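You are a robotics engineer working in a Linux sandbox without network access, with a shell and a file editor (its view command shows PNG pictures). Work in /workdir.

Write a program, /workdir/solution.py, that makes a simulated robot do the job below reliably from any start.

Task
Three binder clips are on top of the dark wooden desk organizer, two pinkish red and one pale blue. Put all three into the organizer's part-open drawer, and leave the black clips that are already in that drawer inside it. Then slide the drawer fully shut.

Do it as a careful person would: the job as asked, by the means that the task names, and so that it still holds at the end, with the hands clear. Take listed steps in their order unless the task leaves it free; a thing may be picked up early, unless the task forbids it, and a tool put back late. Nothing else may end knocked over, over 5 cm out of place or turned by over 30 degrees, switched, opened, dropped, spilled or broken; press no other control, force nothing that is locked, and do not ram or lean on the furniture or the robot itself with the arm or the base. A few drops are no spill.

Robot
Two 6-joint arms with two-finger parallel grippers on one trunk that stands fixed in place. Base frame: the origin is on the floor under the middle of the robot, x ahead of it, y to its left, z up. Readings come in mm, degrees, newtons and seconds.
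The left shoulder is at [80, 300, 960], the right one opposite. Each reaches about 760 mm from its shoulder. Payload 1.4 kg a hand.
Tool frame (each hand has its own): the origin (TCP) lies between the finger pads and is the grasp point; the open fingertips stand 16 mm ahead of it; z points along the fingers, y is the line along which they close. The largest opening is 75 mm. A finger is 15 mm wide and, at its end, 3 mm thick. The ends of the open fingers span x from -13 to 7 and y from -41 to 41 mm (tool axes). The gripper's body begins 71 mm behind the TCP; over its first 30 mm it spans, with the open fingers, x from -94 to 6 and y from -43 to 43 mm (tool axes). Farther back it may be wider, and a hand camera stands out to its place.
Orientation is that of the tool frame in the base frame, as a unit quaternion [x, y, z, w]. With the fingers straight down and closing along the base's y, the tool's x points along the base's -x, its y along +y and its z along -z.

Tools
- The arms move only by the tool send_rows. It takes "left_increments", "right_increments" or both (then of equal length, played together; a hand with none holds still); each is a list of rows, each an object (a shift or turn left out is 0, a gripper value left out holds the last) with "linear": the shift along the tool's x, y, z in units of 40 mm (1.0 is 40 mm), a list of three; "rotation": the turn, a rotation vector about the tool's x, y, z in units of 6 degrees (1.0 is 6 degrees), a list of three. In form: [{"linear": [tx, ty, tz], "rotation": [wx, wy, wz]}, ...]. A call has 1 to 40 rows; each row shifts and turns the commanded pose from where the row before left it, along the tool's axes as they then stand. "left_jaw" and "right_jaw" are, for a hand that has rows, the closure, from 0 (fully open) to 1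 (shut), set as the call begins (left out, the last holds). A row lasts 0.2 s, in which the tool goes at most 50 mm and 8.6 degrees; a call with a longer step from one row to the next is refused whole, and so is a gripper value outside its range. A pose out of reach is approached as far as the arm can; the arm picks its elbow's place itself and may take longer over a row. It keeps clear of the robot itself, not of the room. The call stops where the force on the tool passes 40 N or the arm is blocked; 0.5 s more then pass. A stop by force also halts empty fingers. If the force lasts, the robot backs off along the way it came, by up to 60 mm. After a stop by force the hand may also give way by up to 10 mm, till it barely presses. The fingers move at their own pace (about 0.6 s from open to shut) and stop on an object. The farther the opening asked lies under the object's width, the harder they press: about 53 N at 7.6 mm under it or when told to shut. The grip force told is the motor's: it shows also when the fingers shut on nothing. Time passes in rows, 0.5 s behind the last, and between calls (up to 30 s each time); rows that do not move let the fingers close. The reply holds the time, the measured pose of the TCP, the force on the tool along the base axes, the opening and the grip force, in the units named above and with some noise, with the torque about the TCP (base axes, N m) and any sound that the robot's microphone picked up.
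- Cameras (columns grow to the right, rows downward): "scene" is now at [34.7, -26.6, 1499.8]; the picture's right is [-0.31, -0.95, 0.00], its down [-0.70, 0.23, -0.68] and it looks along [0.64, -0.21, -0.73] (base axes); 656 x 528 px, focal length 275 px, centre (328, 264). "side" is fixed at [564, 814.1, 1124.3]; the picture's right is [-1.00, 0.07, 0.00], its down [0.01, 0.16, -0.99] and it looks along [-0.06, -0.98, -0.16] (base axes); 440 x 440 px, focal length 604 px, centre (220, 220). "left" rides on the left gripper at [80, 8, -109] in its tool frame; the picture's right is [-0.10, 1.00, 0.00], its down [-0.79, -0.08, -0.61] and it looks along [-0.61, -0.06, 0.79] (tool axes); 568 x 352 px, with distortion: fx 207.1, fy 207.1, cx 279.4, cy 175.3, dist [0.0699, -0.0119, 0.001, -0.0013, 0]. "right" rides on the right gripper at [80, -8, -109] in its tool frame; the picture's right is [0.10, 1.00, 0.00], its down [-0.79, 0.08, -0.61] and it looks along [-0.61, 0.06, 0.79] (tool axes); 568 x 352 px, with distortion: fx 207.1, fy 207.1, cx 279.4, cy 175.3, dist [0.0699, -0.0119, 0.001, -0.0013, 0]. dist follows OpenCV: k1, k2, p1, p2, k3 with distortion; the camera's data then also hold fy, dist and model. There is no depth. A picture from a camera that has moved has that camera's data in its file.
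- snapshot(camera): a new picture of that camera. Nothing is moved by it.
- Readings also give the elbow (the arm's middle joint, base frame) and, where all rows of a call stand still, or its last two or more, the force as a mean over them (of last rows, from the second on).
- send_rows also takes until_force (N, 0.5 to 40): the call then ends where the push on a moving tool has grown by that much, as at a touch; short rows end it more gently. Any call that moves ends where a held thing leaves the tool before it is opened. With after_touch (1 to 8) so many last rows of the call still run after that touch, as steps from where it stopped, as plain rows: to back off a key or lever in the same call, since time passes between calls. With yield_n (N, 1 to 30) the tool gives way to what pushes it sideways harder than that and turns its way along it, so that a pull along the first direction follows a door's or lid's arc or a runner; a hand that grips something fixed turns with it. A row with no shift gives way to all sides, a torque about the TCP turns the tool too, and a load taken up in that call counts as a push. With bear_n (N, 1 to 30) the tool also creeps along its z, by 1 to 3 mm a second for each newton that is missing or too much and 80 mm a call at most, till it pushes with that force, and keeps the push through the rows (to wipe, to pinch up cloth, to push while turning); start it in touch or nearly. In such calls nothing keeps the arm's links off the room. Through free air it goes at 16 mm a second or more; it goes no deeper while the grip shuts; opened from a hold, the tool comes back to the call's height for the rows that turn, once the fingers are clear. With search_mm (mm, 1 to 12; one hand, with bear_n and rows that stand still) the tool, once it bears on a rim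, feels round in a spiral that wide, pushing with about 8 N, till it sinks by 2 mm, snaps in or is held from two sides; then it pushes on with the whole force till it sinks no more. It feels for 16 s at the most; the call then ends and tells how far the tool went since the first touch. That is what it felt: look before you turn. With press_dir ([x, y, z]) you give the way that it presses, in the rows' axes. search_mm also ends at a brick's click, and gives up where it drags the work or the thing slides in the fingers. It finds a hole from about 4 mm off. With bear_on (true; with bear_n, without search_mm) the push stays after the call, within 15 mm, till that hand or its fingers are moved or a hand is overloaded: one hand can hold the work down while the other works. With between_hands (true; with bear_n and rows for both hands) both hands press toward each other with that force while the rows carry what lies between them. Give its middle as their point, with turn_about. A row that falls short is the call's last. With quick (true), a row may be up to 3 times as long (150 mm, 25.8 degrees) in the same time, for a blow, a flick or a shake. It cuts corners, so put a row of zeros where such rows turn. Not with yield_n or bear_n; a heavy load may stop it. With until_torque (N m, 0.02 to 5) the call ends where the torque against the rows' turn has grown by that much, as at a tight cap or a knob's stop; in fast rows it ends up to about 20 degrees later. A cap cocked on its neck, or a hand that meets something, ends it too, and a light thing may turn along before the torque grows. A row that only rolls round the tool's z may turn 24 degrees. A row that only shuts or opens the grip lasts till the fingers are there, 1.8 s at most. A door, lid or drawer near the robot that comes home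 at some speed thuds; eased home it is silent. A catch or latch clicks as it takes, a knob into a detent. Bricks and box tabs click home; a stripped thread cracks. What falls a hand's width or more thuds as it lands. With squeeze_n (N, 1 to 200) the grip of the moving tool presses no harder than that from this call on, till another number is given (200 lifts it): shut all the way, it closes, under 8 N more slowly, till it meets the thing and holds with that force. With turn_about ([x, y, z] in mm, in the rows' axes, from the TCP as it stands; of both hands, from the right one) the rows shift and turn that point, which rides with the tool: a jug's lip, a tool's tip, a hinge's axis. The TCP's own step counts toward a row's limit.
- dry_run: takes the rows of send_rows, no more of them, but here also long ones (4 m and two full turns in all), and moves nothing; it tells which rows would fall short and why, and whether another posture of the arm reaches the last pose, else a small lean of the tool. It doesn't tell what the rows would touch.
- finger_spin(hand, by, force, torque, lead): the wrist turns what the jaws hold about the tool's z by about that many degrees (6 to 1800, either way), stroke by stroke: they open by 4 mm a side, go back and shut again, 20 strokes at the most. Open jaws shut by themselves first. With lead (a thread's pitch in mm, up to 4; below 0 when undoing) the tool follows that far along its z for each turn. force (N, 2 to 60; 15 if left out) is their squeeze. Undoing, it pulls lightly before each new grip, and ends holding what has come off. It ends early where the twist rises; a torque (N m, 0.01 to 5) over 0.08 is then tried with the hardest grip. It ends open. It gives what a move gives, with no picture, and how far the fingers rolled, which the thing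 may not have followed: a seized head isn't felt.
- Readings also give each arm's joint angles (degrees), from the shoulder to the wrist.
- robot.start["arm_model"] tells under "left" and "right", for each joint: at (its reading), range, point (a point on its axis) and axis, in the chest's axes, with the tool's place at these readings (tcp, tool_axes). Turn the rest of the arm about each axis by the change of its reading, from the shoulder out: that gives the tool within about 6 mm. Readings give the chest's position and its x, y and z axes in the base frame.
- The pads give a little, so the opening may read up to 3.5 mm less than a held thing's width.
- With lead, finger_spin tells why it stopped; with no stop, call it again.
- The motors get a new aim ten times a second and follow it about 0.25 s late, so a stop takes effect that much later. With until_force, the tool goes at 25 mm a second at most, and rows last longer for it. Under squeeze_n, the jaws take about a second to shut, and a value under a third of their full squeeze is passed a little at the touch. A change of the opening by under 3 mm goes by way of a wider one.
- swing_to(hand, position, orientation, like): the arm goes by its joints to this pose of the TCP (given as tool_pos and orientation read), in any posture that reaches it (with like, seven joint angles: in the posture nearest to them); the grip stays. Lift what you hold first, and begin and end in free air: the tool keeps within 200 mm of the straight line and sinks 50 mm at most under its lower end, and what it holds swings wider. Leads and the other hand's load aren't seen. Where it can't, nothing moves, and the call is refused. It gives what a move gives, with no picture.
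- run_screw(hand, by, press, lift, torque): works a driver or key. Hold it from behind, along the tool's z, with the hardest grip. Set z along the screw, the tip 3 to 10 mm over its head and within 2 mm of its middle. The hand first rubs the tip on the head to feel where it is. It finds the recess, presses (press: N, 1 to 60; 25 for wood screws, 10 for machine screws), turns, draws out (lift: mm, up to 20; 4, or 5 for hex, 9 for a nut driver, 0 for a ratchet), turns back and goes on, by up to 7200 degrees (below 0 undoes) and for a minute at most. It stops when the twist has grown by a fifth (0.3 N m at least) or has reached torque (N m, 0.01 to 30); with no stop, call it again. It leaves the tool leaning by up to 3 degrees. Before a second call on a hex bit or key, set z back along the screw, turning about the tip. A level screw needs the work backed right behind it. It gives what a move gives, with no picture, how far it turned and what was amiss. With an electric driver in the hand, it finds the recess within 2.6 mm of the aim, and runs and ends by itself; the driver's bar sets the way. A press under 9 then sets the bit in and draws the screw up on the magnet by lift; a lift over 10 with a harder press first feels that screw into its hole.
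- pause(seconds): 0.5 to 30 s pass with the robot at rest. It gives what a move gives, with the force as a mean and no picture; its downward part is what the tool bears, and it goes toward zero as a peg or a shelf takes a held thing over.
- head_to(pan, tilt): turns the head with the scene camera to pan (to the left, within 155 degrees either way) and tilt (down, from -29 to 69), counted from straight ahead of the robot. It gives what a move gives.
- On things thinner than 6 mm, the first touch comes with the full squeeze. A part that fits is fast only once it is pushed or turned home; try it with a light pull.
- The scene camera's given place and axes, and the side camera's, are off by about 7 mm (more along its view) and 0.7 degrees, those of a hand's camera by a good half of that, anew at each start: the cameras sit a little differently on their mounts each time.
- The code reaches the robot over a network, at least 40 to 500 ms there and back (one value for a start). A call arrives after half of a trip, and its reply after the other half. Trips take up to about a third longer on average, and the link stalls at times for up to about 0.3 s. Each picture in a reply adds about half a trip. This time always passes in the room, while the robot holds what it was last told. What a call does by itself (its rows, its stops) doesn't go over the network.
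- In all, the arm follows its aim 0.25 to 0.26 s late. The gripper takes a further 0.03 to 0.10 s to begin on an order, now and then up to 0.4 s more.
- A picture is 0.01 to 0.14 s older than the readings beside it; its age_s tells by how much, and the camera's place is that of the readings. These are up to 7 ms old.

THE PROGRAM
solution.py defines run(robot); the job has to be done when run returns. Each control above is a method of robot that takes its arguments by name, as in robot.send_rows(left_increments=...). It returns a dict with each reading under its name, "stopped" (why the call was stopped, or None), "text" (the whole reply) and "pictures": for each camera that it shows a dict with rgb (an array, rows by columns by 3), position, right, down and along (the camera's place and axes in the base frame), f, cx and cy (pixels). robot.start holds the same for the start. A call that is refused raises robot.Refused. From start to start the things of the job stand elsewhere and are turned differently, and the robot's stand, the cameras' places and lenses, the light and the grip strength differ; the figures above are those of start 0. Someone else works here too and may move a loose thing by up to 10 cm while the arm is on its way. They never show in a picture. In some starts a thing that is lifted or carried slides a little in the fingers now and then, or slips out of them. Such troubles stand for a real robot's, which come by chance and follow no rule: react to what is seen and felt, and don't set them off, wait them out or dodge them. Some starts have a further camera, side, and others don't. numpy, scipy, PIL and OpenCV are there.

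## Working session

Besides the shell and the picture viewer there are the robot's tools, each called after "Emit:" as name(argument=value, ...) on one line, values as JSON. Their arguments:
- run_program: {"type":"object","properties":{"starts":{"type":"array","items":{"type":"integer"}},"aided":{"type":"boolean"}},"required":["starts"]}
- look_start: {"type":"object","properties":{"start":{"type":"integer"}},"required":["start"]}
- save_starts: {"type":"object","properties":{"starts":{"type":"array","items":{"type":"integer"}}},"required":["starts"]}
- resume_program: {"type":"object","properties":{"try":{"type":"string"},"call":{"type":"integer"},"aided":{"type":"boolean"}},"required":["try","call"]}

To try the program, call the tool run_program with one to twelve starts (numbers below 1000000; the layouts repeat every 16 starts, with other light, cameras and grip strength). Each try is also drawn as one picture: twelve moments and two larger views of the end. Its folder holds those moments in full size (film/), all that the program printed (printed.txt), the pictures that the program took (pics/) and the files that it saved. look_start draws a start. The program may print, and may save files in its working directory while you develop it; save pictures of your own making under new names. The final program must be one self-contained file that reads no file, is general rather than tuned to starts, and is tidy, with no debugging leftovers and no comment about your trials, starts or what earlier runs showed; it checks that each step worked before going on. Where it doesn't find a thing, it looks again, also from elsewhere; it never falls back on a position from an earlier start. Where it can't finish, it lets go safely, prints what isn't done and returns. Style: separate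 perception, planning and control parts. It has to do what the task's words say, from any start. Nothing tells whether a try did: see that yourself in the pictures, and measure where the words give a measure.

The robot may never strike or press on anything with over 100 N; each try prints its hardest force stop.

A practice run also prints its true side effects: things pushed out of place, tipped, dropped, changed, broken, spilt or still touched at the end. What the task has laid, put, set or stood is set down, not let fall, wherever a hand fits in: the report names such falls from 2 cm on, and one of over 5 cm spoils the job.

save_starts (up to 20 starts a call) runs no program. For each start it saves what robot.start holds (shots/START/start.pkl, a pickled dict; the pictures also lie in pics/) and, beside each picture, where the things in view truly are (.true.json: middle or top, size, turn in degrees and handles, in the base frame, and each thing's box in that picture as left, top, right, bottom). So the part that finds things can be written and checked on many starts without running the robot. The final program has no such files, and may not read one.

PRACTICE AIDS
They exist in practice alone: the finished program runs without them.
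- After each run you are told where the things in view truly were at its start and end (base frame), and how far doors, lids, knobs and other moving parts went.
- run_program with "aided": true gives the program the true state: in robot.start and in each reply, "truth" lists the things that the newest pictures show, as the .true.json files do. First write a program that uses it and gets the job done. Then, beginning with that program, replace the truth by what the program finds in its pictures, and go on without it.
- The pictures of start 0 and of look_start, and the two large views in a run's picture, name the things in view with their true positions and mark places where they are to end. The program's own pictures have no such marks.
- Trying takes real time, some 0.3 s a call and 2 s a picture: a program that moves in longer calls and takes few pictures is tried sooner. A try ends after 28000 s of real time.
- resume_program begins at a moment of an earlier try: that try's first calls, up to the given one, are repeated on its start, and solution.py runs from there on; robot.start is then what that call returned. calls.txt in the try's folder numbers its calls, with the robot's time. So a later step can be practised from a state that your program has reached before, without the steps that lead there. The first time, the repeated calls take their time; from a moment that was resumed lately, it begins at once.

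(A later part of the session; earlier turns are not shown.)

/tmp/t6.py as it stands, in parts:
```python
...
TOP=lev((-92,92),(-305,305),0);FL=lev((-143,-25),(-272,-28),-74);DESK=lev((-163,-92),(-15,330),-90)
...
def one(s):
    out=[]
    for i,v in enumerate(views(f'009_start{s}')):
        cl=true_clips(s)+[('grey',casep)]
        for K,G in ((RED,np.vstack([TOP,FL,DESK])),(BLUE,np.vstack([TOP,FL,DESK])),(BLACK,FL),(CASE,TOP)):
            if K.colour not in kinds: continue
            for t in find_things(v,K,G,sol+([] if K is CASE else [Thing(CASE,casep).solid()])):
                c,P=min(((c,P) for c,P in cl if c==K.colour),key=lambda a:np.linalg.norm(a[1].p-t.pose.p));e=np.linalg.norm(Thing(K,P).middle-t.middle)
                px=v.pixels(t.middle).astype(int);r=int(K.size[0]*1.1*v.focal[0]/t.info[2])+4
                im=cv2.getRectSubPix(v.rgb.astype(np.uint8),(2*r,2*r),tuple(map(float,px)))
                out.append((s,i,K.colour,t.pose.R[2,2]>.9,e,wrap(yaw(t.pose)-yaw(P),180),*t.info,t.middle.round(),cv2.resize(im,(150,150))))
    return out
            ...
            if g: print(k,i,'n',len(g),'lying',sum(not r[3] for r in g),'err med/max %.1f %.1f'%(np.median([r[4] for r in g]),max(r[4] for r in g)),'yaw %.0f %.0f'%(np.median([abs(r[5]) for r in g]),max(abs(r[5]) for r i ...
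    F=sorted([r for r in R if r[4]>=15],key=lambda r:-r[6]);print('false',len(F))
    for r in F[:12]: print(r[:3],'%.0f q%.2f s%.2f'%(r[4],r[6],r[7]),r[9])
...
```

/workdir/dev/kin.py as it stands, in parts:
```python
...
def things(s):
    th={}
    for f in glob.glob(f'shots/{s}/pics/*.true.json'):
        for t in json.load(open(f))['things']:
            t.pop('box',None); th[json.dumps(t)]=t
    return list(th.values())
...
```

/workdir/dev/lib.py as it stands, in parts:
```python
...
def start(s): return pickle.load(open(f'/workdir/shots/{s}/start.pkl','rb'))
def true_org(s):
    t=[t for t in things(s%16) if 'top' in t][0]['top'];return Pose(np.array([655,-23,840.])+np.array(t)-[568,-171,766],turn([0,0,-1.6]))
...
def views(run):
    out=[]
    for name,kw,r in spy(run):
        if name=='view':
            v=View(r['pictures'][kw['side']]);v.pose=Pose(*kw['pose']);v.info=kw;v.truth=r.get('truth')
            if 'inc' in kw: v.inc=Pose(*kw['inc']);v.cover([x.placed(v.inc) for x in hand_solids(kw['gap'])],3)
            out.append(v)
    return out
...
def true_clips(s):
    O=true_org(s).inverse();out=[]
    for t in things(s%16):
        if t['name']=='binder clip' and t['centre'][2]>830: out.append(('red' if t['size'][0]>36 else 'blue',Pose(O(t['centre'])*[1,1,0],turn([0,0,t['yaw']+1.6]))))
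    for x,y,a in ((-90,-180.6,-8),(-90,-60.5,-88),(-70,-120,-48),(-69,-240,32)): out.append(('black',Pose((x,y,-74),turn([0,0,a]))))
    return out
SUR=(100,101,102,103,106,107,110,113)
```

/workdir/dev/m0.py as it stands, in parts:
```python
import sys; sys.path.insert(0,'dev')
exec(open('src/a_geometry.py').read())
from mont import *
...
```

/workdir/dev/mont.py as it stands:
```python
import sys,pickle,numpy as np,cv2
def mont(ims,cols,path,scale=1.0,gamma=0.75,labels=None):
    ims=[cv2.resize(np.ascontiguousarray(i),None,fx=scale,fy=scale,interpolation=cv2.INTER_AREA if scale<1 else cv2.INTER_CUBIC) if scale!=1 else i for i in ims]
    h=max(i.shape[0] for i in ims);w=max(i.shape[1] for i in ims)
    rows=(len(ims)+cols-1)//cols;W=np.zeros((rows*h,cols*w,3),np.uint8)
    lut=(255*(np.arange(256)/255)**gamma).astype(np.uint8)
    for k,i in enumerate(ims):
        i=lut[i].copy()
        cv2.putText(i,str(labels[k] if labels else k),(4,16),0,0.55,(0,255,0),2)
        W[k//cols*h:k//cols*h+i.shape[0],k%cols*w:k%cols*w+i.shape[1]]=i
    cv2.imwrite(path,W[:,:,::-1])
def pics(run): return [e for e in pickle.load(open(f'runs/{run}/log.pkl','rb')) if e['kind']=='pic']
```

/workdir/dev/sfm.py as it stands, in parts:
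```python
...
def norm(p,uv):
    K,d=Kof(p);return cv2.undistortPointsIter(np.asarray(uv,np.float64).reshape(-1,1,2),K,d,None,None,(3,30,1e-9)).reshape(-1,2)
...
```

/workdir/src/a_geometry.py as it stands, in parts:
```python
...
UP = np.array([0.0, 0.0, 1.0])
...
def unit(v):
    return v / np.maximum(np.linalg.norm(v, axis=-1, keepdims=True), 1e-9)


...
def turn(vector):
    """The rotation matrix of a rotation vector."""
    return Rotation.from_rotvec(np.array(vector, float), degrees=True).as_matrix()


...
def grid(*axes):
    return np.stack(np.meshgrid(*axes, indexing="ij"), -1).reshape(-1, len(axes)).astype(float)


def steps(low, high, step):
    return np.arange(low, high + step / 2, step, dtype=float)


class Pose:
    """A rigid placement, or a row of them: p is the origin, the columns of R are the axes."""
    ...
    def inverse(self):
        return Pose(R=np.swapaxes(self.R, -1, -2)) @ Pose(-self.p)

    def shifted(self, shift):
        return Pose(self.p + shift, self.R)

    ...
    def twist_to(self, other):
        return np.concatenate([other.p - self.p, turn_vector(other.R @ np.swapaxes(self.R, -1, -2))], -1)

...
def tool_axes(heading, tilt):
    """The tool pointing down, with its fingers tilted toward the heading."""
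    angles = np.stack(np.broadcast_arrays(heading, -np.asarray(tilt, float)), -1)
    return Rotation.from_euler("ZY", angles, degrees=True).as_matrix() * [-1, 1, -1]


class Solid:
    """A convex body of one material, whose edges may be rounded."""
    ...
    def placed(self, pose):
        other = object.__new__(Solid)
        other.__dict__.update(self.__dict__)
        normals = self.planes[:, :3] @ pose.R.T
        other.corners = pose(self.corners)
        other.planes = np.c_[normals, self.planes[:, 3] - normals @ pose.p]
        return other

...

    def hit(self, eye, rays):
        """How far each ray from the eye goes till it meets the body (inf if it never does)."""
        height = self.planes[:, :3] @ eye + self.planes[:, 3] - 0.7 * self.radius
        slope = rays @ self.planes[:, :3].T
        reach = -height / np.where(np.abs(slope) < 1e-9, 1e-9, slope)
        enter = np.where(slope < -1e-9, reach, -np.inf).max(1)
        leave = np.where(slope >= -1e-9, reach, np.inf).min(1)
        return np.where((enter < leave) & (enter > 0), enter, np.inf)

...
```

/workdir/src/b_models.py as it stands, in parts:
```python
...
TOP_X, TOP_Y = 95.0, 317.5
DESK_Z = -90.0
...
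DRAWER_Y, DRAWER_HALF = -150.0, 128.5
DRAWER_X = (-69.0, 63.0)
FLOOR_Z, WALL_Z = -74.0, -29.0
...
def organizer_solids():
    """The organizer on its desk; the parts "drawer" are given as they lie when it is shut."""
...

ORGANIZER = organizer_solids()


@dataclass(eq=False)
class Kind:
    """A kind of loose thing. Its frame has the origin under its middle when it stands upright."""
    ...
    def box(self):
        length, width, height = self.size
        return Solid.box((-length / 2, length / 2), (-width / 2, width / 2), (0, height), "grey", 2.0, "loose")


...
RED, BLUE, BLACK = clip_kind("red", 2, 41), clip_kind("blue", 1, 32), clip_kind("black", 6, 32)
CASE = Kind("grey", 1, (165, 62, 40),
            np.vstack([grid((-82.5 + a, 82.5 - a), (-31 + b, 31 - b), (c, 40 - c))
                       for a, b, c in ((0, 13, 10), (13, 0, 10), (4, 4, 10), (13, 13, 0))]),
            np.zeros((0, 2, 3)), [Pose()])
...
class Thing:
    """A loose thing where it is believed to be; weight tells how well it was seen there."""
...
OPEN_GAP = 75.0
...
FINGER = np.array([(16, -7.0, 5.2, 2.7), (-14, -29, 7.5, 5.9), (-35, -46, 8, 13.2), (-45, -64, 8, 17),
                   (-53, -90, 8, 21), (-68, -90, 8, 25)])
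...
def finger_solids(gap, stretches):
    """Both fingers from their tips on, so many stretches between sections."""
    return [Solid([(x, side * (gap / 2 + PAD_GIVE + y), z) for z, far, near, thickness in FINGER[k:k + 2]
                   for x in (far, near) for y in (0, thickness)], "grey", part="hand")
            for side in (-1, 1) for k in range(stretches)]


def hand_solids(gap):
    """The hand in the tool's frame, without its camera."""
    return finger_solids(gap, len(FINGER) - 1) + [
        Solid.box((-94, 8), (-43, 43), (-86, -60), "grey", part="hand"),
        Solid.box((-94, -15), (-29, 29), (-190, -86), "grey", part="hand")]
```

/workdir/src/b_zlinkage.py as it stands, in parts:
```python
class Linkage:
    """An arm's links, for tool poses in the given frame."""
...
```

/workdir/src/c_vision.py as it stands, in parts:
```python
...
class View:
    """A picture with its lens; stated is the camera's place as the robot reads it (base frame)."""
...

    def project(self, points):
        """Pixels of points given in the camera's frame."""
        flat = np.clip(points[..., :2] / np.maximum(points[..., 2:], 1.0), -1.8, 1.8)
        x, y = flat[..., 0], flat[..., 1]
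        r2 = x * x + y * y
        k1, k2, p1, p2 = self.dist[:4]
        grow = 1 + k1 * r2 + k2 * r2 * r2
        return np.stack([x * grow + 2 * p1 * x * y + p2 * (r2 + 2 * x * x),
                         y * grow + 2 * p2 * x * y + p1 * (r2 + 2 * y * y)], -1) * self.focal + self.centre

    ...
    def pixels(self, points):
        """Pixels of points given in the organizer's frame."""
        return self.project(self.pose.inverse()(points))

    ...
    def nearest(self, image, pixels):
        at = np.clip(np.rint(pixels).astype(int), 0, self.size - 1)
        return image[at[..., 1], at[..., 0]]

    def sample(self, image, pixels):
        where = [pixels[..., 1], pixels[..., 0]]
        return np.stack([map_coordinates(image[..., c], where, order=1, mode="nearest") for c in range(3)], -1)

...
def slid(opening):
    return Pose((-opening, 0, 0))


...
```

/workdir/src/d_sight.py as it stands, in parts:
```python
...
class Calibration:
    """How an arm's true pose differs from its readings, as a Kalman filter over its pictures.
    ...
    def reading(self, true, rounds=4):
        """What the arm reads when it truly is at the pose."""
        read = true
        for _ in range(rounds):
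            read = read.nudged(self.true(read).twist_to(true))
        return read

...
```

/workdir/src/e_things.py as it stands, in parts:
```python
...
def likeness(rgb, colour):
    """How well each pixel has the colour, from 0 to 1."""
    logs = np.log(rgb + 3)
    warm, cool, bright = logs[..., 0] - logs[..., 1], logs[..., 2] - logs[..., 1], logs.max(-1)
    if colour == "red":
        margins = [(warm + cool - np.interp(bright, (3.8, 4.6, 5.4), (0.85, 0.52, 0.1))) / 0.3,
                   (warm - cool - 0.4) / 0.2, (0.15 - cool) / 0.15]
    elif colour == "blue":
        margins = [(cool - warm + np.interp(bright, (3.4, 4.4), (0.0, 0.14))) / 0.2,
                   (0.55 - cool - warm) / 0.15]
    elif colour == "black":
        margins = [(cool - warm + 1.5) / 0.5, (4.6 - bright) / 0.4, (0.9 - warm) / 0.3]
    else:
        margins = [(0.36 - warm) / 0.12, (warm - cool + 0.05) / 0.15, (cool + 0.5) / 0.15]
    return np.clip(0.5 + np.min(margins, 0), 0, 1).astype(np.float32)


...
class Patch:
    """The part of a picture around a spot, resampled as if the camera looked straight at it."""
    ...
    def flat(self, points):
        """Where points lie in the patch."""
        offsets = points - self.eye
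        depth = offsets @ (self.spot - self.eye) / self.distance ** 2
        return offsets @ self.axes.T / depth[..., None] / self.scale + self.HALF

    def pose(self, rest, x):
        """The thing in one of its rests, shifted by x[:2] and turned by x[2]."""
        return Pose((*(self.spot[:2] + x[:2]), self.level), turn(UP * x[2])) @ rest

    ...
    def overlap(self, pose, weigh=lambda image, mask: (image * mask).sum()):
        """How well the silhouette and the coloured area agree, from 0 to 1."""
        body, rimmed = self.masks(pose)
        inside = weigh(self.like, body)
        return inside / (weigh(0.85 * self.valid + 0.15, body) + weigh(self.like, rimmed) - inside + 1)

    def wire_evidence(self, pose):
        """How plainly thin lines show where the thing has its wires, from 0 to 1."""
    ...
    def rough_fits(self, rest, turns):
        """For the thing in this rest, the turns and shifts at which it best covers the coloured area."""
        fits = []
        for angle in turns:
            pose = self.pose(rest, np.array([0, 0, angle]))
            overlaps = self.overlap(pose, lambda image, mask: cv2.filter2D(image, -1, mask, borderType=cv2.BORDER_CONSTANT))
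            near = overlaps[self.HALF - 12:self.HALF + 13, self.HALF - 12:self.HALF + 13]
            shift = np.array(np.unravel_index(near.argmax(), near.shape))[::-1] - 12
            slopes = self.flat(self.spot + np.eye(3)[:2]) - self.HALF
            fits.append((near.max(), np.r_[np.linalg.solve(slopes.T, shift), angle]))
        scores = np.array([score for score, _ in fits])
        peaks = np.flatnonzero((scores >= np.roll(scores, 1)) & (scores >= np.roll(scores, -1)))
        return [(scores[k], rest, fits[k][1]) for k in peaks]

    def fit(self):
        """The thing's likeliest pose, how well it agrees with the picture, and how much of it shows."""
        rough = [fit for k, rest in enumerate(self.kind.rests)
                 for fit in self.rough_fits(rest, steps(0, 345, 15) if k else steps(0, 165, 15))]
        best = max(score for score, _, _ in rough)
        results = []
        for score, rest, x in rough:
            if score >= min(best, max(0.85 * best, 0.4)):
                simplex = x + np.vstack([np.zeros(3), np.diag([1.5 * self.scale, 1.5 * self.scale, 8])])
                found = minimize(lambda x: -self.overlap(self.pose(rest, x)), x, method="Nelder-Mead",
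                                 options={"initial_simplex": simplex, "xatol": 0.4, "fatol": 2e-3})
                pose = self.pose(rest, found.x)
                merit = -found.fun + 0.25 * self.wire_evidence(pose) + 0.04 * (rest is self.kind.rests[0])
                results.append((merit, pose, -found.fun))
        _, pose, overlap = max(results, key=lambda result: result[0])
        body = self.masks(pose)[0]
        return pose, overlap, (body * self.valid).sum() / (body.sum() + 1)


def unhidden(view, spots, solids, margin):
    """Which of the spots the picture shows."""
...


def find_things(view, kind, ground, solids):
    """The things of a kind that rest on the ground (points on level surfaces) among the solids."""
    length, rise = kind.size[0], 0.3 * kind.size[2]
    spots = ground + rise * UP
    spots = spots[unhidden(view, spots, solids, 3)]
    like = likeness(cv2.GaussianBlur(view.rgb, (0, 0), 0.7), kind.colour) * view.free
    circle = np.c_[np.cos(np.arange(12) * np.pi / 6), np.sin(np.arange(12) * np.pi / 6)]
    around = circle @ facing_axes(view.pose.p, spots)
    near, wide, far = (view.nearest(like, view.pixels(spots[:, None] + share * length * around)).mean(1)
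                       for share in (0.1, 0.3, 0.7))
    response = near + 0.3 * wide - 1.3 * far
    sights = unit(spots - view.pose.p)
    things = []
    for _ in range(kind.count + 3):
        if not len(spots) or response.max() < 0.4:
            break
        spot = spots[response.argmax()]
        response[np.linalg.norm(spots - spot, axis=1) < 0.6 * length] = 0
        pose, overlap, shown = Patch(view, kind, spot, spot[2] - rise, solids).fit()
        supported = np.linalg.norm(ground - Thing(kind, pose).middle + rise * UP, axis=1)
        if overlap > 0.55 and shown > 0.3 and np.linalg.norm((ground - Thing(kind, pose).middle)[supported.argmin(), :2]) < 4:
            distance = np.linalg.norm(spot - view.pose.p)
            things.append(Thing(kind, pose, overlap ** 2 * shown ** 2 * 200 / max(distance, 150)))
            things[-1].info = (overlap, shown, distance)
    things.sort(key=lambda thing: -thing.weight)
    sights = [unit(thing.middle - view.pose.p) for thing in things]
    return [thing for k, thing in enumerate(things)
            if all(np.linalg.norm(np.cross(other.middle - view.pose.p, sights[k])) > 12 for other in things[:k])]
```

View /workdir/v/a.png

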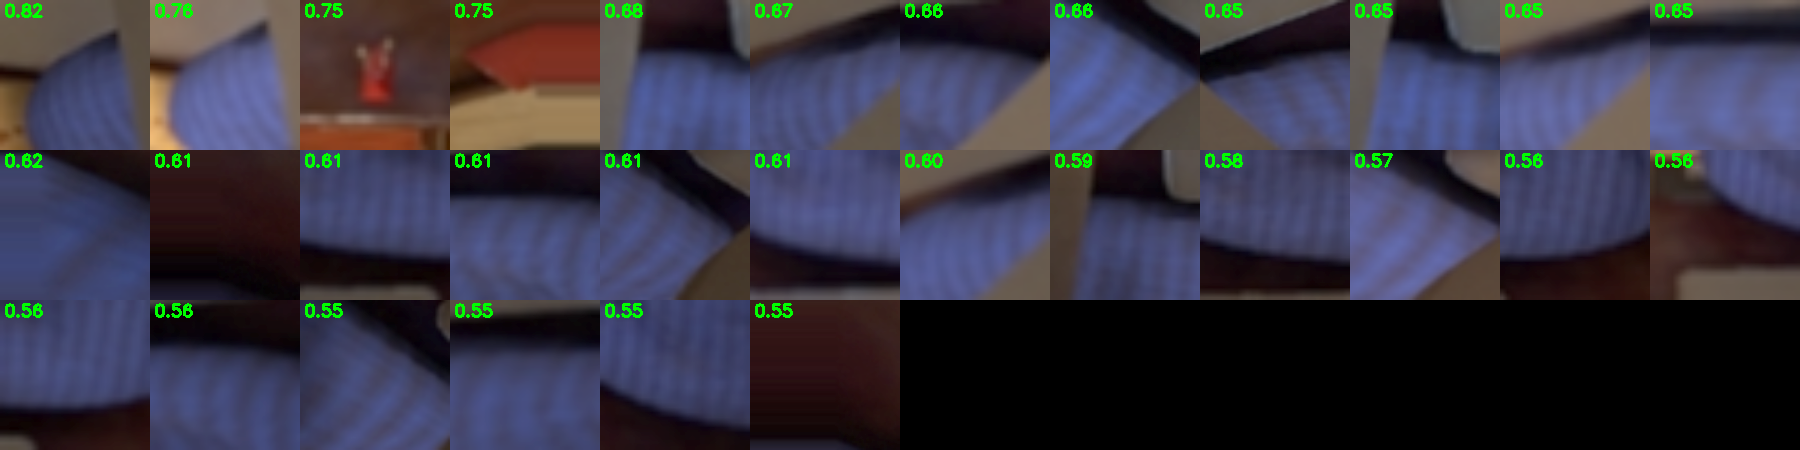

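```bash
cd /workdir; python - <<'E'
s=open('src/e_things.py').read()
s=s.replace("(warm - cool - 0.4) / 0.2, (0.15 - cool) / 0.15]","(warm - cool - 0.4) / 0.2, (0.15 - cool) / 0.15, (bright - 3.8) / 0.3]")
s=s.replace("(0.55 - cool - warm) / 0.15]","(0.75 - cool - warm) / 0.15]\n    elif colour == \"navy\":\n        margins = [(cool - warm) / 0.2]")
s=s.replace("0.04 * (rest","0.08 * (rest").replace("overlap > 0.55 and","overlap > 0.6 and")
s+='''

def find_hat(view, ground):
    """A box around the knitted hat, which is blue too, as far as it lies on the ground."""
    width = int(42 * view.focal[0] / np.linalg.norm(view.pose.p)) | 1
    blue = (likeness(cv2.GaussianBlur(view.rgb, (0, 0), 1.0), "navy") > 0.5).astype(np.uint8)
    broad = cv2.morphologyEx(blue, cv2.MORPH_OPEN, cv2.getStructuringElement(cv2.MORPH_ELLIPSE, (width, width)))
    under = ground[view.nearest(broad, view.pixels(ground + 25 * UP)) > 0]
    if not len(under):
        return []
    return [Solid.box((under[:, 0].min() - 8, 170), (under[:, 1].min() - 14, under[:, 1].max() + 14), (0, 85), "grey", 5)]
'''
open('src/e_things.py','w').write(s)
s=open('/tmp/t6.py').read()
s=s.replace("        cl=true_clips","        if i==0: hat=find_hat(v,TOP);print(hat[0].corners[[0,-1]].ravel())\n        cl=true_clips").replace("sol+([]","sol+hat+([]")
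open('/tmp/t6.py','w').write(s)
E
OMP_NUM_THREADS=1 python /tmp/t6.py red,blue,black,grey
```

```text
[  13. -314.    5.  165.  -40.   80.]
[  13. -314.    5.  165.  -40.   80.]
[  13. -314.    5.  165.  -40.   80.]
[  -3. -314.    5.  165.  -40.   80.]
[   9. -314.    5.  165.  -40.   80.]
[  17. -314.    5.  165.  -40.   80.]
[  13. -314.    5.  165.  -40.   80.]
[  13. -314.    5.  165.  -36.   80.]
142.7784354686737
red 0 n 15 lying 1 err med/max 2.2 4.6 yaw 3 20 q 0.78 min 0.71
red 1 n 15 lying 0 err med/max 1.8 5.2 yaw 2 11 q 0.85 min 0.74
red 2 n 15 lying 1 err med/max 1.3 14.6 yaw 2 7 q 0.88 min 0.84
red 3 n 15 lying 2 err med/max 1.6 14.6 yaw 2 7 q 0.88 min 0.69
red 4 n 7 lying 0 err med/max 1.1 2.4 yaw 2 6 q 0.91 min 0.75
red 5 n 16 lying 1 err med/max 3.4 13.0 yaw 3 67 q 0.85 min 0.62
red 6 n 14 lying 0 err med/max 2.6 6.4 yaw 2 10 q 0.89 min 0.63
red 7 n 2 lying 0 err med/max 6.6 10.0 yaw 14 26 q 0.77 min 0.64
blue 0 n 8 lying 1 err med/max 2.0 3.6 yaw 4 17 q 0.83 min 0.72
blue 1 n 8 lying 0 err med/max 1.2 3.1 yaw 1 7 q 0.84 min 0.68
blue 2 n 8 lying 1 err med/max 0.9 13.6 yaw 1 7 q 0.91 min 0.87
blue 3 n 8 lying 0 err med/max 0.9 2.6 yaw 1 7 q 0.89 min 0.85
blue 4 n 3 lying 0 err med/max 1.0 1.3 yaw 1 2 q 0.92 min 0.86
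blue 5 n 7 lying 0 err med/max 2.5 4.7 yaw 3 4 q 0.88 min 0.68
blue 6 n 7 lying 0 err med/max 3.1 5.4 yaw 1 11 q 0.89 min 0.74
blue 7 n 2 lying 0 err med/max 6.1 9.5 yaw 6 7 q 0.75 min 0.66
black 0 n 16 lying 4 err med/max 5.9 12.8 yaw 24 75 q 0.67 min 0.61
black 1 n 19 lying 3 err med/max 3.5 11.2 yaw 8 82 q 0.76 min 0.61
black 2 n 13 lying 0 err med/max 4.6 7.3 yaw 7 33 q 0.77 min 0.62
black 4 n 16 lying 0 err med/max 4.0 13.0 yaw 16 74 q 0.71 min 0.62
black 5 n 21 lying 8 err med/max 4.7 11.7 yaw 26 53 q 0.70 min 0.61
black 6 n 24 lying 4 err med/max 3.1 14.7 yaw 24 68 q 0.72 min 0.61
black 7 n 21 lying 0 err med/max 2.5 10.3 yaw 4 35 q 0.69 min 0.60
black 8 n 21 lying 0 err med/max 2.0 7.6 yaw 2 70 q 0.73 min 0.61
grey 0 n 8 lying 0 err med/max 3.1 5.1 yaw 1 5 q 0.86 min 0.81
grey 1 n 8 lying 0 err med/max 2.2 3.8 yaw 1 2 q 0.82 min 0.79
grey 2 n 8 lying 0 err med/max 3.7 6.3 yaw 0 3 q 0.81 min 0.80
grey 4 n 3 lying 0 err med/max 5.6 12.9 yaw 2 3 q 0.73 min 0.72
grey 5 n 8 lying 0 err med/max 3.8 10.0 yaw 3 19 q 0.79 min 0.75
grey 6 n 8 lying 0 err med/max 5.6 6.6 yaw 0 2 q 0.80 min 0.76
grey 7 n 8 lying 0 err med/max 5.3 6.7 yaw 0 2 q 0.77 min 0.74
grey 8 n 6 lying 0 err med/max 5.7 8.1 yaw 1 3 q 0.84 min 0.77
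false 44
(102, 8, 'grey') 45 q0.84 s0.70 [-54. -61.  12.]
(110, 4, 'grey') 53 q0.81 s0.70 [ -48. -159.   12.]
(102, 7, 'grey') 61 q0.80 s0.64 [-46. -44.  12.]
(101, 8, 'grey') 54 q0.79 s0.65 [-50. -52.  12.]
(102, 8, 'grey') 28 q0.79 s0.63 [-50. -77.  12.]
(113, 8, 'grey') 48 q0.79 s0.68 [-50. -58.  12.]
(107, 8, 'grey') 32 q0.79 s0.63 [-48. -74.  12.]
(106, 8, 'grey') 56 q0.78 s0.65 [-48. -49.  12.]
(103, 8, 'grey') 53 q0.78 s0.59 [-50. -52.  12.]
(110, 8, 'grey') 31 q0.78 s0.54 [-56. -76.  12.]
(102, 4, 'grey') 56 q0.77 s0.55 [ -44. -162.   12.]
(110, 0, 'red') 20 q0.77 s1.00 [-72.  39.  21.]
```

View /workdir/v/a.png

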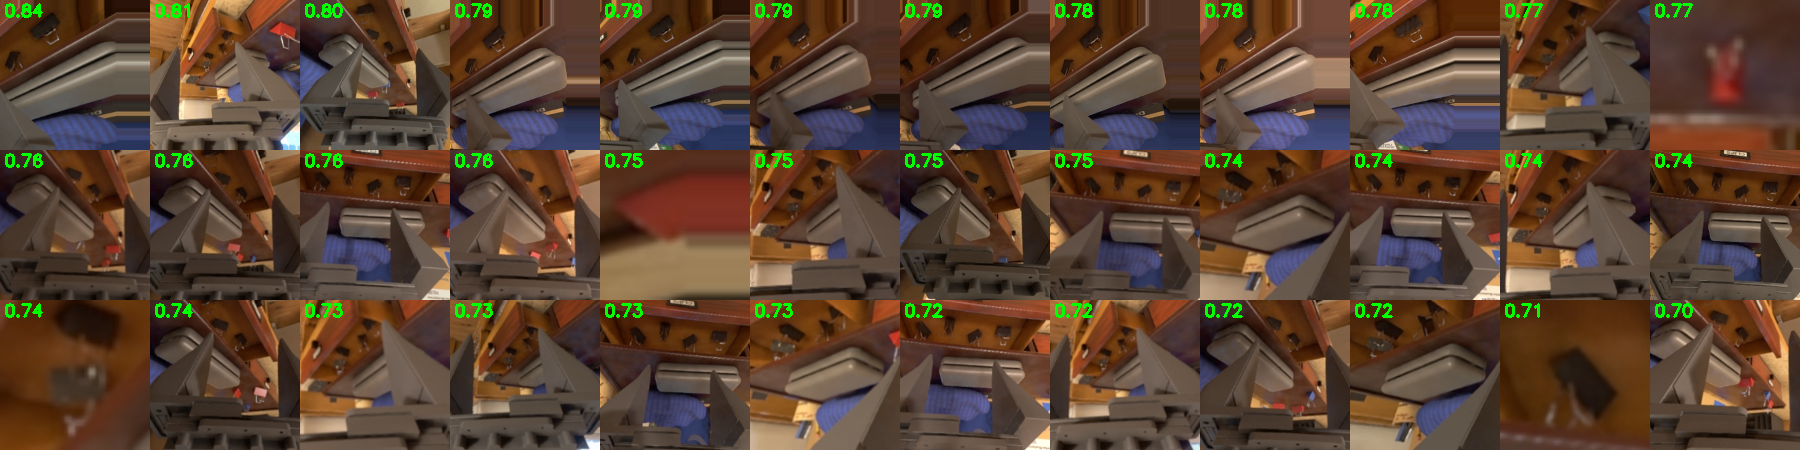

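```bash
cd /workdir; sed -i 's/view.pixels(ground + 25 \* UP)/view.pixels(ground + 8 * UP)/' src/e_things.py; cat > /tmp/t7.py <<'E'
import sys; sys.path.insert(0,'dev')
from lib import *
sol=[x.placed(slid(80) if x.part=='drawer' else Pose()) for x in ORGANIZER]
ims=[];lab=[]
def show(v,K,P,truth):
    pa=Patch(v,K,Thing(K,P).middle,P.p[2],sol);pose,q,sh=pa.fit()
    side=steps(-40,40,1);rgb=v.sample(v.rgb,v.pixels(pa.spot+grid(side,side)[:,::-1]@pa.axes)).reshape(81,81,3)
    if truth or pose.R[2,2]<.9:
        for im in (rgb,np.dstack([pa.like*255]*2+[255-pa.valid*255+pa.like*255])):
            im=cv2.resize(im.clip(0,255).astype(np.uint8),None,fx=3,fy=3,interpolation=cv2.INTER_CUBIC)
            for Q,c in ((pose,(255,0,255)),(P,(0,255,0))):
                cv2.polylines(im,[cv2.convexHull((pa.flat(Q(K.corners))*3+1).astype(np.int32))],True,c,1)
                if im is not None and len(ims)%2:
                    for w in K.wires: cv2.polylines(im,[(pa.flat(Q(w))*3+1).astype(np.int32)],False,c,1)
            ims.append(im)
        lab.extend(['q%.2f w%.2f'%(q,pa.wire_evidence(pose)),'true %.2f w%.2f'%(pa.overlap(P),pa.wire_evidence(P))])
for s in SUR:
    V=views(f'009_start{s}')
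    for i in (2,3):
        for c,P in true_clips(s)[:3]:
            K=dict(red=RED,blue=BLUE)[c]
            if unhidden(V[i],P((0,0,10))[None],sol,3)[0]: show(V[i],K,P,False)
for s in (101,106):
    V=views(f'009_start{s}')
    for c,P in true_clips(s)[3:]: show(V[6],BLACK,P,True)
mont(ims,8,'v/a.png',labels=lab)
E
python /tmp/t7.py
```

```text
(no output)
```

View /workdir/v/a.png

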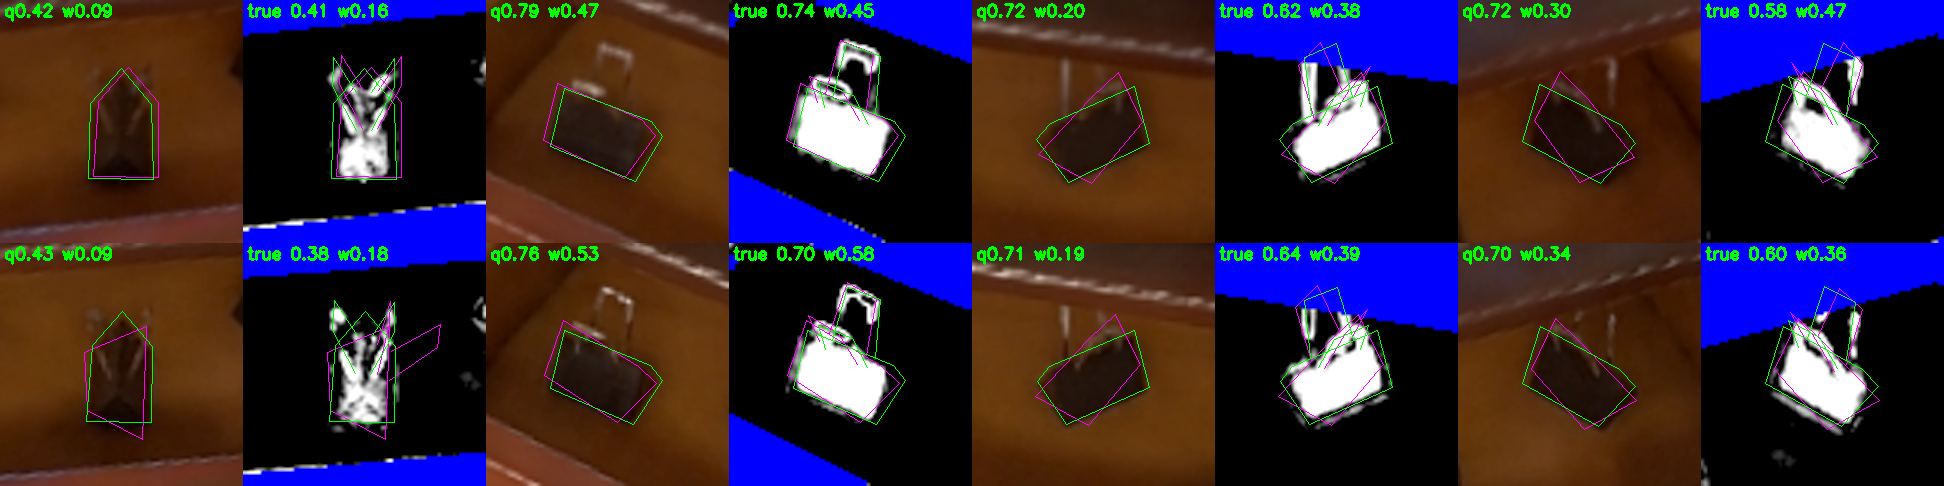

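```bash
cd /workdir; python - <<'E'
s=open('src/e_things.py').read()
s=s.replace("margins = [(cool - warm + 1.5) / 0.5, (4.6 - bright) / 0.4, (0.9 - warm) / 0.3]",
"""around = np.log(cv2.medianBlur(rgb.max(-1).astype(np.uint8), 61) + 3.0)
        margins = [np.maximum((cool - warm + 1.3) / 0.5, (around - bright - 0.38) / 0.25), (4.8 - bright) / 0.4]""")
s=s.replace("self.HALF - 12:self.HALF + 13, self.HALF - 12:self.HALF + 13","self.HALF - 18:self.HALF + 19, self.HALF - 18:self.HALF + 19").replace("[::-1] - 12","[::-1] - 18")
s=s.replace("if score >= min(best, max(0.85 * best, 0.4)):","if score >= min(best, max((0.75 if rest is self.kind.rests[0] else 0.88) * best, 0.4)):")
open('src/e_things.py','w').write(s)
s=open('/tmp/t6.py').read()
s=s.replace(";print(hat[0].corners[[0,-1]].ravel())","").replace("if K.colour not in kinds: continue","if K.colour not in kinds or (K is BLACK and i<5) or (K in (RED,BLUE) and i>3): continue")
s=s.replace("r[4]>=15]","r[4]>=10]")
open('/tmp/t6.py','w').write(s)
E
OMP_NUM_THREADS=1 python /tmp/t6.py red,blue,black
```

```text
81.37156629562378
red 0 n 16 lying 0 err med/max 1.9 7.6 yaw 2 11 q 0.78 min 0.72
red 1 n 15 lying 0 err med/max 1.8 5.2 yaw 2 11 q 0.85 min 0.75
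red 2 n 15 lying 0 err med/max 1.3 2.6 yaw 2 9 q 0.88 min 0.84
red 3 n 15 lying 0 err med/max 1.6 3.4 yaw 3 7 q 0.88 min 0.69
blue 0 n 8 lying 0 err med/max 1.7 3.6 yaw 7 17 q 0.83 min 0.72
blue 1 n 8 lying 0 err med/max 1.2 3.1 yaw 2 7 q 0.84 min 0.68
blue 2 n 8 lying 0 err med/max 0.9 2.9 yaw 1 5 q 0.91 min 0.87
blue 3 n 8 lying 0 err med/max 0.9 2.8 yaw 2 6 q 0.89 min 0.85
black 5 n 32 lying 1 err med/max 2.7 7.2 yaw 3 7 q 0.83 min 0.77
black 6 n 32 lying 0 err med/max 2.2 13.4 yaw 1 6 q 0.84 min 0.70
black 7 n 32 lying 0 err med/max 2.3 4.7 yaw 1 8 q 0.80 min 0.69
black 8 n 32 lying 0 err med/max 2.2 8.2 yaw 2 11 q 0.81 min 0.73
false 3
(113, 6, 'black') 13 q0.70 s0.99 [-103. -179.  -63.]
(110, 3, 'blue') 312 q0.65 s0.88 [  51. -135.   16.]
(101, 3, 'blue') 275 q0.64 s0.96 [  53. -139.   16.]
```

```bash
cd /workdir; python - <<'E'
s=open('src/a_geometry.py').read()
s=s.replace('''        height = self.planes[:, :3] @ eye + self.planes[:, 3] - 0.7 * self.radius''','''        height = eye @ self.planes[:, :3].T + self.planes[:, 3] - 0.7 * self.radius''')
s=s.replace('''    def hit(self, eye, rays):''','''    def edge_points(self, spacing):
        ends = self.corners[self.edges[:, :2]]
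        return np.vstack([np.linspace(a, b, int(np.linalg.norm(b - a) / spacing) + 2) for a, b in ends])

    def hit(self, eye, rays):''')
open('src/a_geometry.py','w').write(s)
s=open('src/e_things.py').read()
s=s.replace("under[:, 0].min() - 8,","under[:, 0].min() - 16,")
a=s.index("        supported = np");b=s.index("    things.sort(")
s=s[:a]+'''        thing = Thing(kind, pose, (overlap * shown) ** 2 * 200 / max(np.linalg.norm(spot - view.pose.p), 200))
        level = ground[np.abs(ground[:, 2] + rise - spot[2]) < 1]
        if overlap > 0.6 and shown > 0.3 and np.linalg.norm((level - thing.middle)[:, :2], axis=1).min() < 4:
            things.append(thing)
'''+s[b:]
s=s.replace('''    response = near + 0.3 * wide - 1.3 * far
    sights = unit(spots - view.pose.p)
''','''    response = near + 0.3 * wide - 1.3 * far
''')
s+='''

class Scene:
    """What is known of the organizer and of the things on it and in it."""

    def __init__(self, organizer, opening):
        self.organizer, self.opening = organizer, opening
        self.hat, self.things = [], []

    def of(self, *kinds):
        return [thing for thing in self.things if thing.kind in kinds]

    def furniture(self, opening=None):
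        drawer = slid(self.opening if opening is None else opening)
        return [solid.placed(drawer) if solid.part == "drawer" else solid for solid in ORGANIZER] + self.hat

    def obstacles(self, but=None):
        return self.furniture() + OUT_OF_BOUNDS + [thing.solid() for thing in self.things if thing is not but]

    def top(self):
        return grid(steps(-92, 92, 4), steps(-304, 304, 4), [0])

    def floor(self):
        return grid(steps(DRAWER_X[0] + 3, DRAWER_X[1] - 3, 4) - self.opening,
                    DRAWER_Y + steps(-124, 124, 4), [FLOOR_Z])

    def ground(self, kind):
        """Points of the surfaces on which a thing of the kind can have come to rest."""
        if kind in (CASE, BLACK):
            return self.top() if kind is CASE else self.floor()
        desk = grid(steps(-162, 90, 4), steps(-10, 420, 4), [DESK_Z])
        lids = [case.pose(grid(steps(-72, 72, 4), steps(-20, 20, 4), [CASE.size[2]])) for case in self.of(CASE)]
        return np.vstack([self.top(), self.floor(), desk[(desk[:, 0] < -90) | (desk[:, 1] > 312)], *lids])

    def in_drawer(self, thing):
        x, y, z = thing.middle
        return x + self.opening > DRAWER_X[0] - 5 and abs(y - DRAWER_Y) < DRAWER_HALF + 3 and z < WALL_Z

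    def update(self, view, kinds):
        """Takes in what the picture shows of the kinds: things that are new, moved or gone."""
        for kind in kinds:
            solids = self.furniture() + [case.solid() for case in self.of(CASE) if kind is not CASE]
            seen = find_things(view, kind, self.ground(kind), solids)
            for thing in self.of(kind):
                misses = [np.linalg.norm(other.middle - thing.middle) for other in seen]
                if seen and min(misses) < 0.55 * kind.size[0]:
                    other = seen.pop(int(np.argmin(misses)))
                    if other.weight > (0.8 if min(misses) < 8 else 0.5) * thing.weight:
                        thing.pose, thing.weight = other.pose, other.weight
                elif self.plainly_gone(view, thing):
                    self.things.remove(thing)
            self.things += seen
            self.things = [thing for thing in self.things if thing.kind is not CASE] + sorted(
                self.of(CASE), key=lambda case: -case.weight)[:1]

    def plainly_gone(self, view, thing):
        """Whether the thing's place is in full view and lacks its colour."""
        inner = thing.pose(0.6 * thing.kind.corners + 0.4 * thing.kind.corners.mean(0))
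        others = self.furniture() + [other.solid() for other in self.things if other is not thing]
        if unhidden(view, inner, others, 3).mean() < 0.8:
            return False
        return view.nearest(view.likeness(thing.kind.colour), view.pixels(inner)).mean() < 0.3
'''
s=s.replace("    like = likeness(cv2.GaussianBlur(view.rgb, (0, 0), 0.7), kind.colour) * view.free\n","    like = view.likeness(kind.colour)\n")
open('src/e_things.py','w').write(s)
s=open('src/c_vision.py').read()
s=s.replace('''    def project(self, points):''','''    def likeness(self, colour):
        return likeness(cv2.GaussianBlur(self.rgb, (0, 0), 0.7), colour) * self.free

    def project(self, points):''')
open('src/c_vision.py','w').write(s)
s=open('src/b_models.py').read()
s=s.replace('''ORGANIZER = organizer_solids()
''','''ORGANIZER = organizer_solids()
# What stands behind the organizer and at its right end is left alone.
OUT_OF_BOUNDS = [Solid.box((130, 400), (-700, 700), (DESK_Z, 450), "behind"),
                 Solid.box((-165, 130), (-700, -TOP_Y - 8), (DESK_Z, 50), "behind")]
''')
s+='''

def hand_points(gap, camera):
    """Points all over the hand and its camera, whose pose is given, in the tool's frame."""
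    fine = finger_solids(gap, 2)
    coarse = hand_solids(gap) + [Solid.box((-135, 0), (-40, 40), (-200, -120), "grey"),
                                 Solid.box((0, 85), (-20, 20), (-150, -122), "grey")]
    points = np.vstack([solid.edge_points(6) for solid in fine] + [solid.edge_points(24) for solid in coarse]
                       + [camera(Solid.box((-15, 15), (-15, 15), (-28, 2), "grey").edge_points(11))])
    return points[np.unique(np.rint(points / 3), axis=0, return_index=True)[1]]
'''
open('src/b_models.py','w').write(s)
E
cat > src/f_planning.py <<'E'


# ======================================================================================
# Planning
# ======================================================================================

LEAST_SPARE, LEAST_CLEARANCE, AMPLE_CLEARANCE = 12.0, 2.0, 14.0
TILTS = steps(20, 65, 5)


def clearance(poses, points, solids):
    """For each of a row of poses, how near the points that it carries come to the solids."""
    world = poses(points).reshape(-1, 3)
    gaps = np.full(len(world), AMPLE_CLEARANCE)
    for solid in solids:
        margin = solid.radius + AMPLE_CLEARANCE
        near = np.arange(len(world))
        for axis in (2, 0, 1):
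            values = world[near, axis]
            near = near[(values > solid.corners[:, axis].min() - margin) & (values < solid.corners[:, axis].max() + margin)]
        gaps[near] = np.minimum(gaps[near], solid.gap(world[near]))
    return gaps.reshape(len(poses), -1).min(1)


def tightness(gaps):
    """The cost of passing things so closely."""
    return np.where(gaps < LEAST_CLEARANCE, np.inf, ((AMPLE_CLEARANCE - gaps) / 6) ** 2)


def backed(pose, height):
    """The pose raised by the height and drawn back a little along the hand."""
    return pose.shifted(height * (UP - 0.3 * pose.R[..., 2] * [1, 1, 0]))


@dataclass
class Grasp:
    tool: Pose
    gap: float
    width: float
    cost: float


@dataclass
class Transfer:
    """One hand's way of taking a clip and setting it down."""
    side: str
    clip: Thing
    grasp: Grasp
    to_drawer: bool
    cost: float


class Planner:
    """Finds poses and routes for one hand that it can reach and that keep it clear of things."""

    def __init__(self, scene, calibration, camera):
        self.scene, self.calibration, self.camera = scene, calibration, camera
        self.shoulder = calibration.linkage.root.p

    def spare(self, poses):
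        return self.calibration.linkage.spare(self.calibration.reading(poses, rounds=1))

    def strain(self, poses):
        """The cost of working near the arm's limits at the poses and just above them."""
        spare = np.minimum(self.spare(poses), self.spare(backed(poses, 40)))
        return np.where(spare < LEAST_SPARE, np.inf, (np.maximum(40 - spare, 0) / 22) ** 2)

    def within_reach(self, pose):
        """The pose, drawn toward the shoulder as far as need be."""
        poses = Pose(pose.p + steps(0, 250, 5)[:, None] * unit((self.shoulder - pose.p) * [1, 1, 0]), [pose.R] * 51)
        return poses[int(np.minimum(self.spare(poses), 25).argmax())]

    def cheapest(self, poses, costs, checks):
        """All costs with strain and tightness added, which are worked out in full for the best poses.

        Each check is a set of points in the tool's frame and the solids that it must clear."""
        def closeness(which, stride):
            return tightness(np.min([clearance(poses[which], points[::stride], solids) for points, solids in checks], 0))

        bounds, totals = costs + closeness(slice(None), 15), np.full(len(costs), np.inf)
        order = np.argsort(bounds)
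        for first in range(0, len(order), 250):
            batch = order[first:first + 250]
            batch = batch[bounds[batch] < totals.min() + 0.5]
            if not len(batch):
                break
            totals[batch] = costs[batch] + self.strain(poses[batch])
            batch = batch[np.isfinite(totals[batch])]
            if len(batch):
                totals[batch] += closeness(batch, 1)
        return totals

    def grasps(self, clip, solids, near=None):
        """The best grasp for each way of holding the clip, best first; near is a tool pose to keep to."""
        length, found = clip.kind.size[0], []
        if clip.pose.R[2, 2] > 0.9:
            ways = [(1, 29, 19.0, (-4, 0, 3), 0.0), (0, 29, 16.0, (-4, 0, 3), 0.7)]
        else:
            ways = [(0, 7, length, (-1, 0, 9), 0.0), (1, 30, 19.0, (-1, 0, 9), 0.3), (2, 18, 35.5, (-1, 0, 9), 0.7)]
        level = clip.solid().corners[:, 2].min() - clip.solid().radius
        for axis, height, width, pad, extra in ways:
            closing = clip.pose.R[:, axis]
            if abs(closing[2]) > 0.5:
                continue
            side, askew, tilt = grid((-90, 90), steps(-20, 20, 5), TILTS).T
            axes = tool_axes(np.degrees(np.arctan2(closing[1], closing[0])) + side + askew, tilt)
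            poses = Pose(clip.pose((0, 0, height)) - axes @ pad, axes)
            gap = min(OPEN_GAP, clip.kind.size[axis] + 28)
            points = np.vstack([hand_points(gap, self.camera), hand_points(width, self.camera)])
            poses = poses.shifted(np.maximum(level + 4 - poses(finger_tips(gap))[..., 2].min(1), 0)[:, None] * UP)
            costs = extra + (askew / 13) ** 2 + ((tilt - 33) / 20) ** 2
            if near is not None:
                costs += np.minimum(np.linalg.norm(near.twist_to(poses)[:, 3:], axis=1) / 12, 1.5)
            costs = self.cheapest(poses, costs, [(points, solids)])
            if np.isfinite(costs.min()):
                found.append(Grasp(poses[costs.argmin()], gap, width, costs.min()))
        return sorted(found, key=lambda grasp: grasp.cost)

    def settings(self, kind, held, gap, spots, solids, preference=None):
        """Tool poses that set a held clip down on the spots, best first, with their costs."""
        azimuth = np.degrees(np.arctan2(*(spots.mean(0) - self.shoulder)[1::-1]))
        heading, tilt, spot, fall = grid(azimuth + steps(-45, 45, 9), TILTS, np.arange(len(spots)), (3, 8, 13)).T
        turned = Pose(np.zeros((len(tilt), 3)), tool_axes(heading, tilt))
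        clips = turned @ held
        corners = np.vstack([kind.corners, kind.wires.reshape(-1, 3)])
        foot = np.c_[clips(corners.mean(0)[None])[:, 0, :2], clips(corners)[..., 2].min(1)]
        poses = turned.shifted(spots[spot.astype(int)] - foot + fall[:, None] * UP)
        aslant = np.degrees(np.arccos(np.abs(clips.R[:, 2]).max(1).clip(0, 1)))
        costs = (aslant / 14) ** 2 + (fall - 3) / 3 + (0 if preference is None else preference(poses @ held))
        poses, costs = poses[aslant < 28], costs[aslant < 28]
        above = held(kind.box().edge_points(8))
        above = above[np.argsort(poses.R[costs.argmin()][2] @ above.T)]
        level = spots[0, 2]
        walls = [solid for solid in solids if solid.corners[:, 2].max() + solid.radius > level + 1]
        costs = self.cheapest(poses, costs, [(hand_points(gap, self.camera), solids), (above, walls)])
        order = np.argsort(costs)[:np.isfinite(costs).sum()]
        return poses[order], costs[order]

    def drawer_spots(self):
        front = DRAWER_X[0] - self.scene.opening
        return grid(steps(front + 18, max(-TOP_X - 5, front + 18), 4), DRAWER_Y + steps(-105, 105, 10), [FLOOR_Z])
E
cat >> src/b_models.py <<'E'


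def finger_tips(gap):
    return grid(FINGER[0, 1:3], (-gap / 2 - 2, gap / 2 + 2), FINGER[:1, 0])
E
cat > /tmp/t8.py <<'E'
import sys; sys.path.insert(0,'dev')
from lib import *
def hd(P): z=P.R[:,2];return np.array([np.degrees(np.arctan2(z[1],z[0])),np.degrees(np.arccos(-z[2]))]).round()
def setup(s):
    st=start(s);org=true_org(s);sc=Scene(org,80.)
    sc.things=[Thing(dict(red=RED,blue=BLUE,black=BLACK)[c],P,.5) for c,P in true_clips(s)]+[Thing(CASE,Pose((-45,-105.3,0),turn([0,0,-86.4])),.5)]
    sc.hat=[Solid.box((25,170),(-320,-35),(0,85),'grey',5)]
    pl={}
    for h in ('left','right'):
        cam=Pose(st[h+'_tool_pos'],Rotation.from_quat(st[h+'_orientation']).as_matrix()).inverse()@View(st['pictures'][h]).stated
        pl[h]=Planner(sc,Calibration(Linkage(st,h,org)),cam)
    return sc,pl
if __name__=='__main__':
  for s in map(int,sys.argv[1:]):
    sc,pl=setup(s);print('layout',s,len(hand_points(30,pl['left'].camera)))
    for c in sc.of(RED,BLUE):
        for h in pl:
            t=time.time();G=pl[h].grasps(c,sc.obstacles(c));t1=time.time()-t
            for g in G[:1]:
                t=time.time();P,C=pl[h].settings(c.kind,g.tool.inverse()@c.pose,g.width+12,pl[h].drawer_spots(),sc.obstacles(c))
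                print(' ',c.kind.colour,c.pose.p.round()[:2],h,hd(g.tool),g.width,'%.1f'%g.cost,'->',*((P[0].p.round(),hd(P[0]),'%.1f'%C[0]) if len(C) else '-'),'t %.1f %.1f'%(t1,time.time()-t))
E
python /tmp/t8.py 0 4 2
```

```text
layout 0 456
  red [-41. 131.] left [-0. 40.] 19.0 0.1 -> [-116.  -93.  -36.] [-16.  45.] 5.8 t 0.1 1.4
  red [-41. 131.] right [10. 65.] 19.0 3.8 -> [-113. -135.  -37.] [-1. 45.] 3.6 t 0.1 0.7
  blue [16. 82.] left [-40.  50.] 19.0 2.0 -> [-123.  -55.  -40.] [ 2. 40.] 4.8 t 0.1 1.3
  red [-69.  42.] left [-39.  40.] 16.0 0.8 -> [-119.  -54.  -41.] [-7. 35.] 4.3 t 0.1 1.3
  red [-69.  42.] right [51. 45.] 19.0 0.4 -> [-115. -135.  -41.] [-1. 40.] 1.7 t 0.1 1.4
layout 4 456
  red [-79. 101.] left [-47.  45.] 19.0 0.6 -> - t 0.1 1.6
  red [-79. 101.] right [38. 60.] 16.0 2.5 -> [-107. -145.  -42.] [-2. 50.] 4.0 t 0.1 1.2
  blue [ 33. 242.] left [13. 60.] 19.0 8.0 -> [-122.  -54.  -29.] [-13.  45.] 8.7 t 0.1 1.2
  red [-5. 87.] left [-12.  55.] 16.0 2.7 -> [-119.  -55.  -32.] [-4. 50.] 7.3 t 0.1 1.3
layout 2 456
  red [ 36. 258.] left [34. 50.] 19.0 2.3 -> [-119. -105.  -39.] [-4. 40.] 3.3 t 0.1 1.2
  blue [-42. 192.] left [-3. 35.] 19.0 0.0 -> [-124.  -65.  -42.] [-4. 35.] 3.1 t 0.1 1.0
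  red [ 23. 125.] left [-41.  50.] 16.0 2.5 -> [-111. -105.  -42.] [-4. 45.] 3.0 t 0.1 1.0
```

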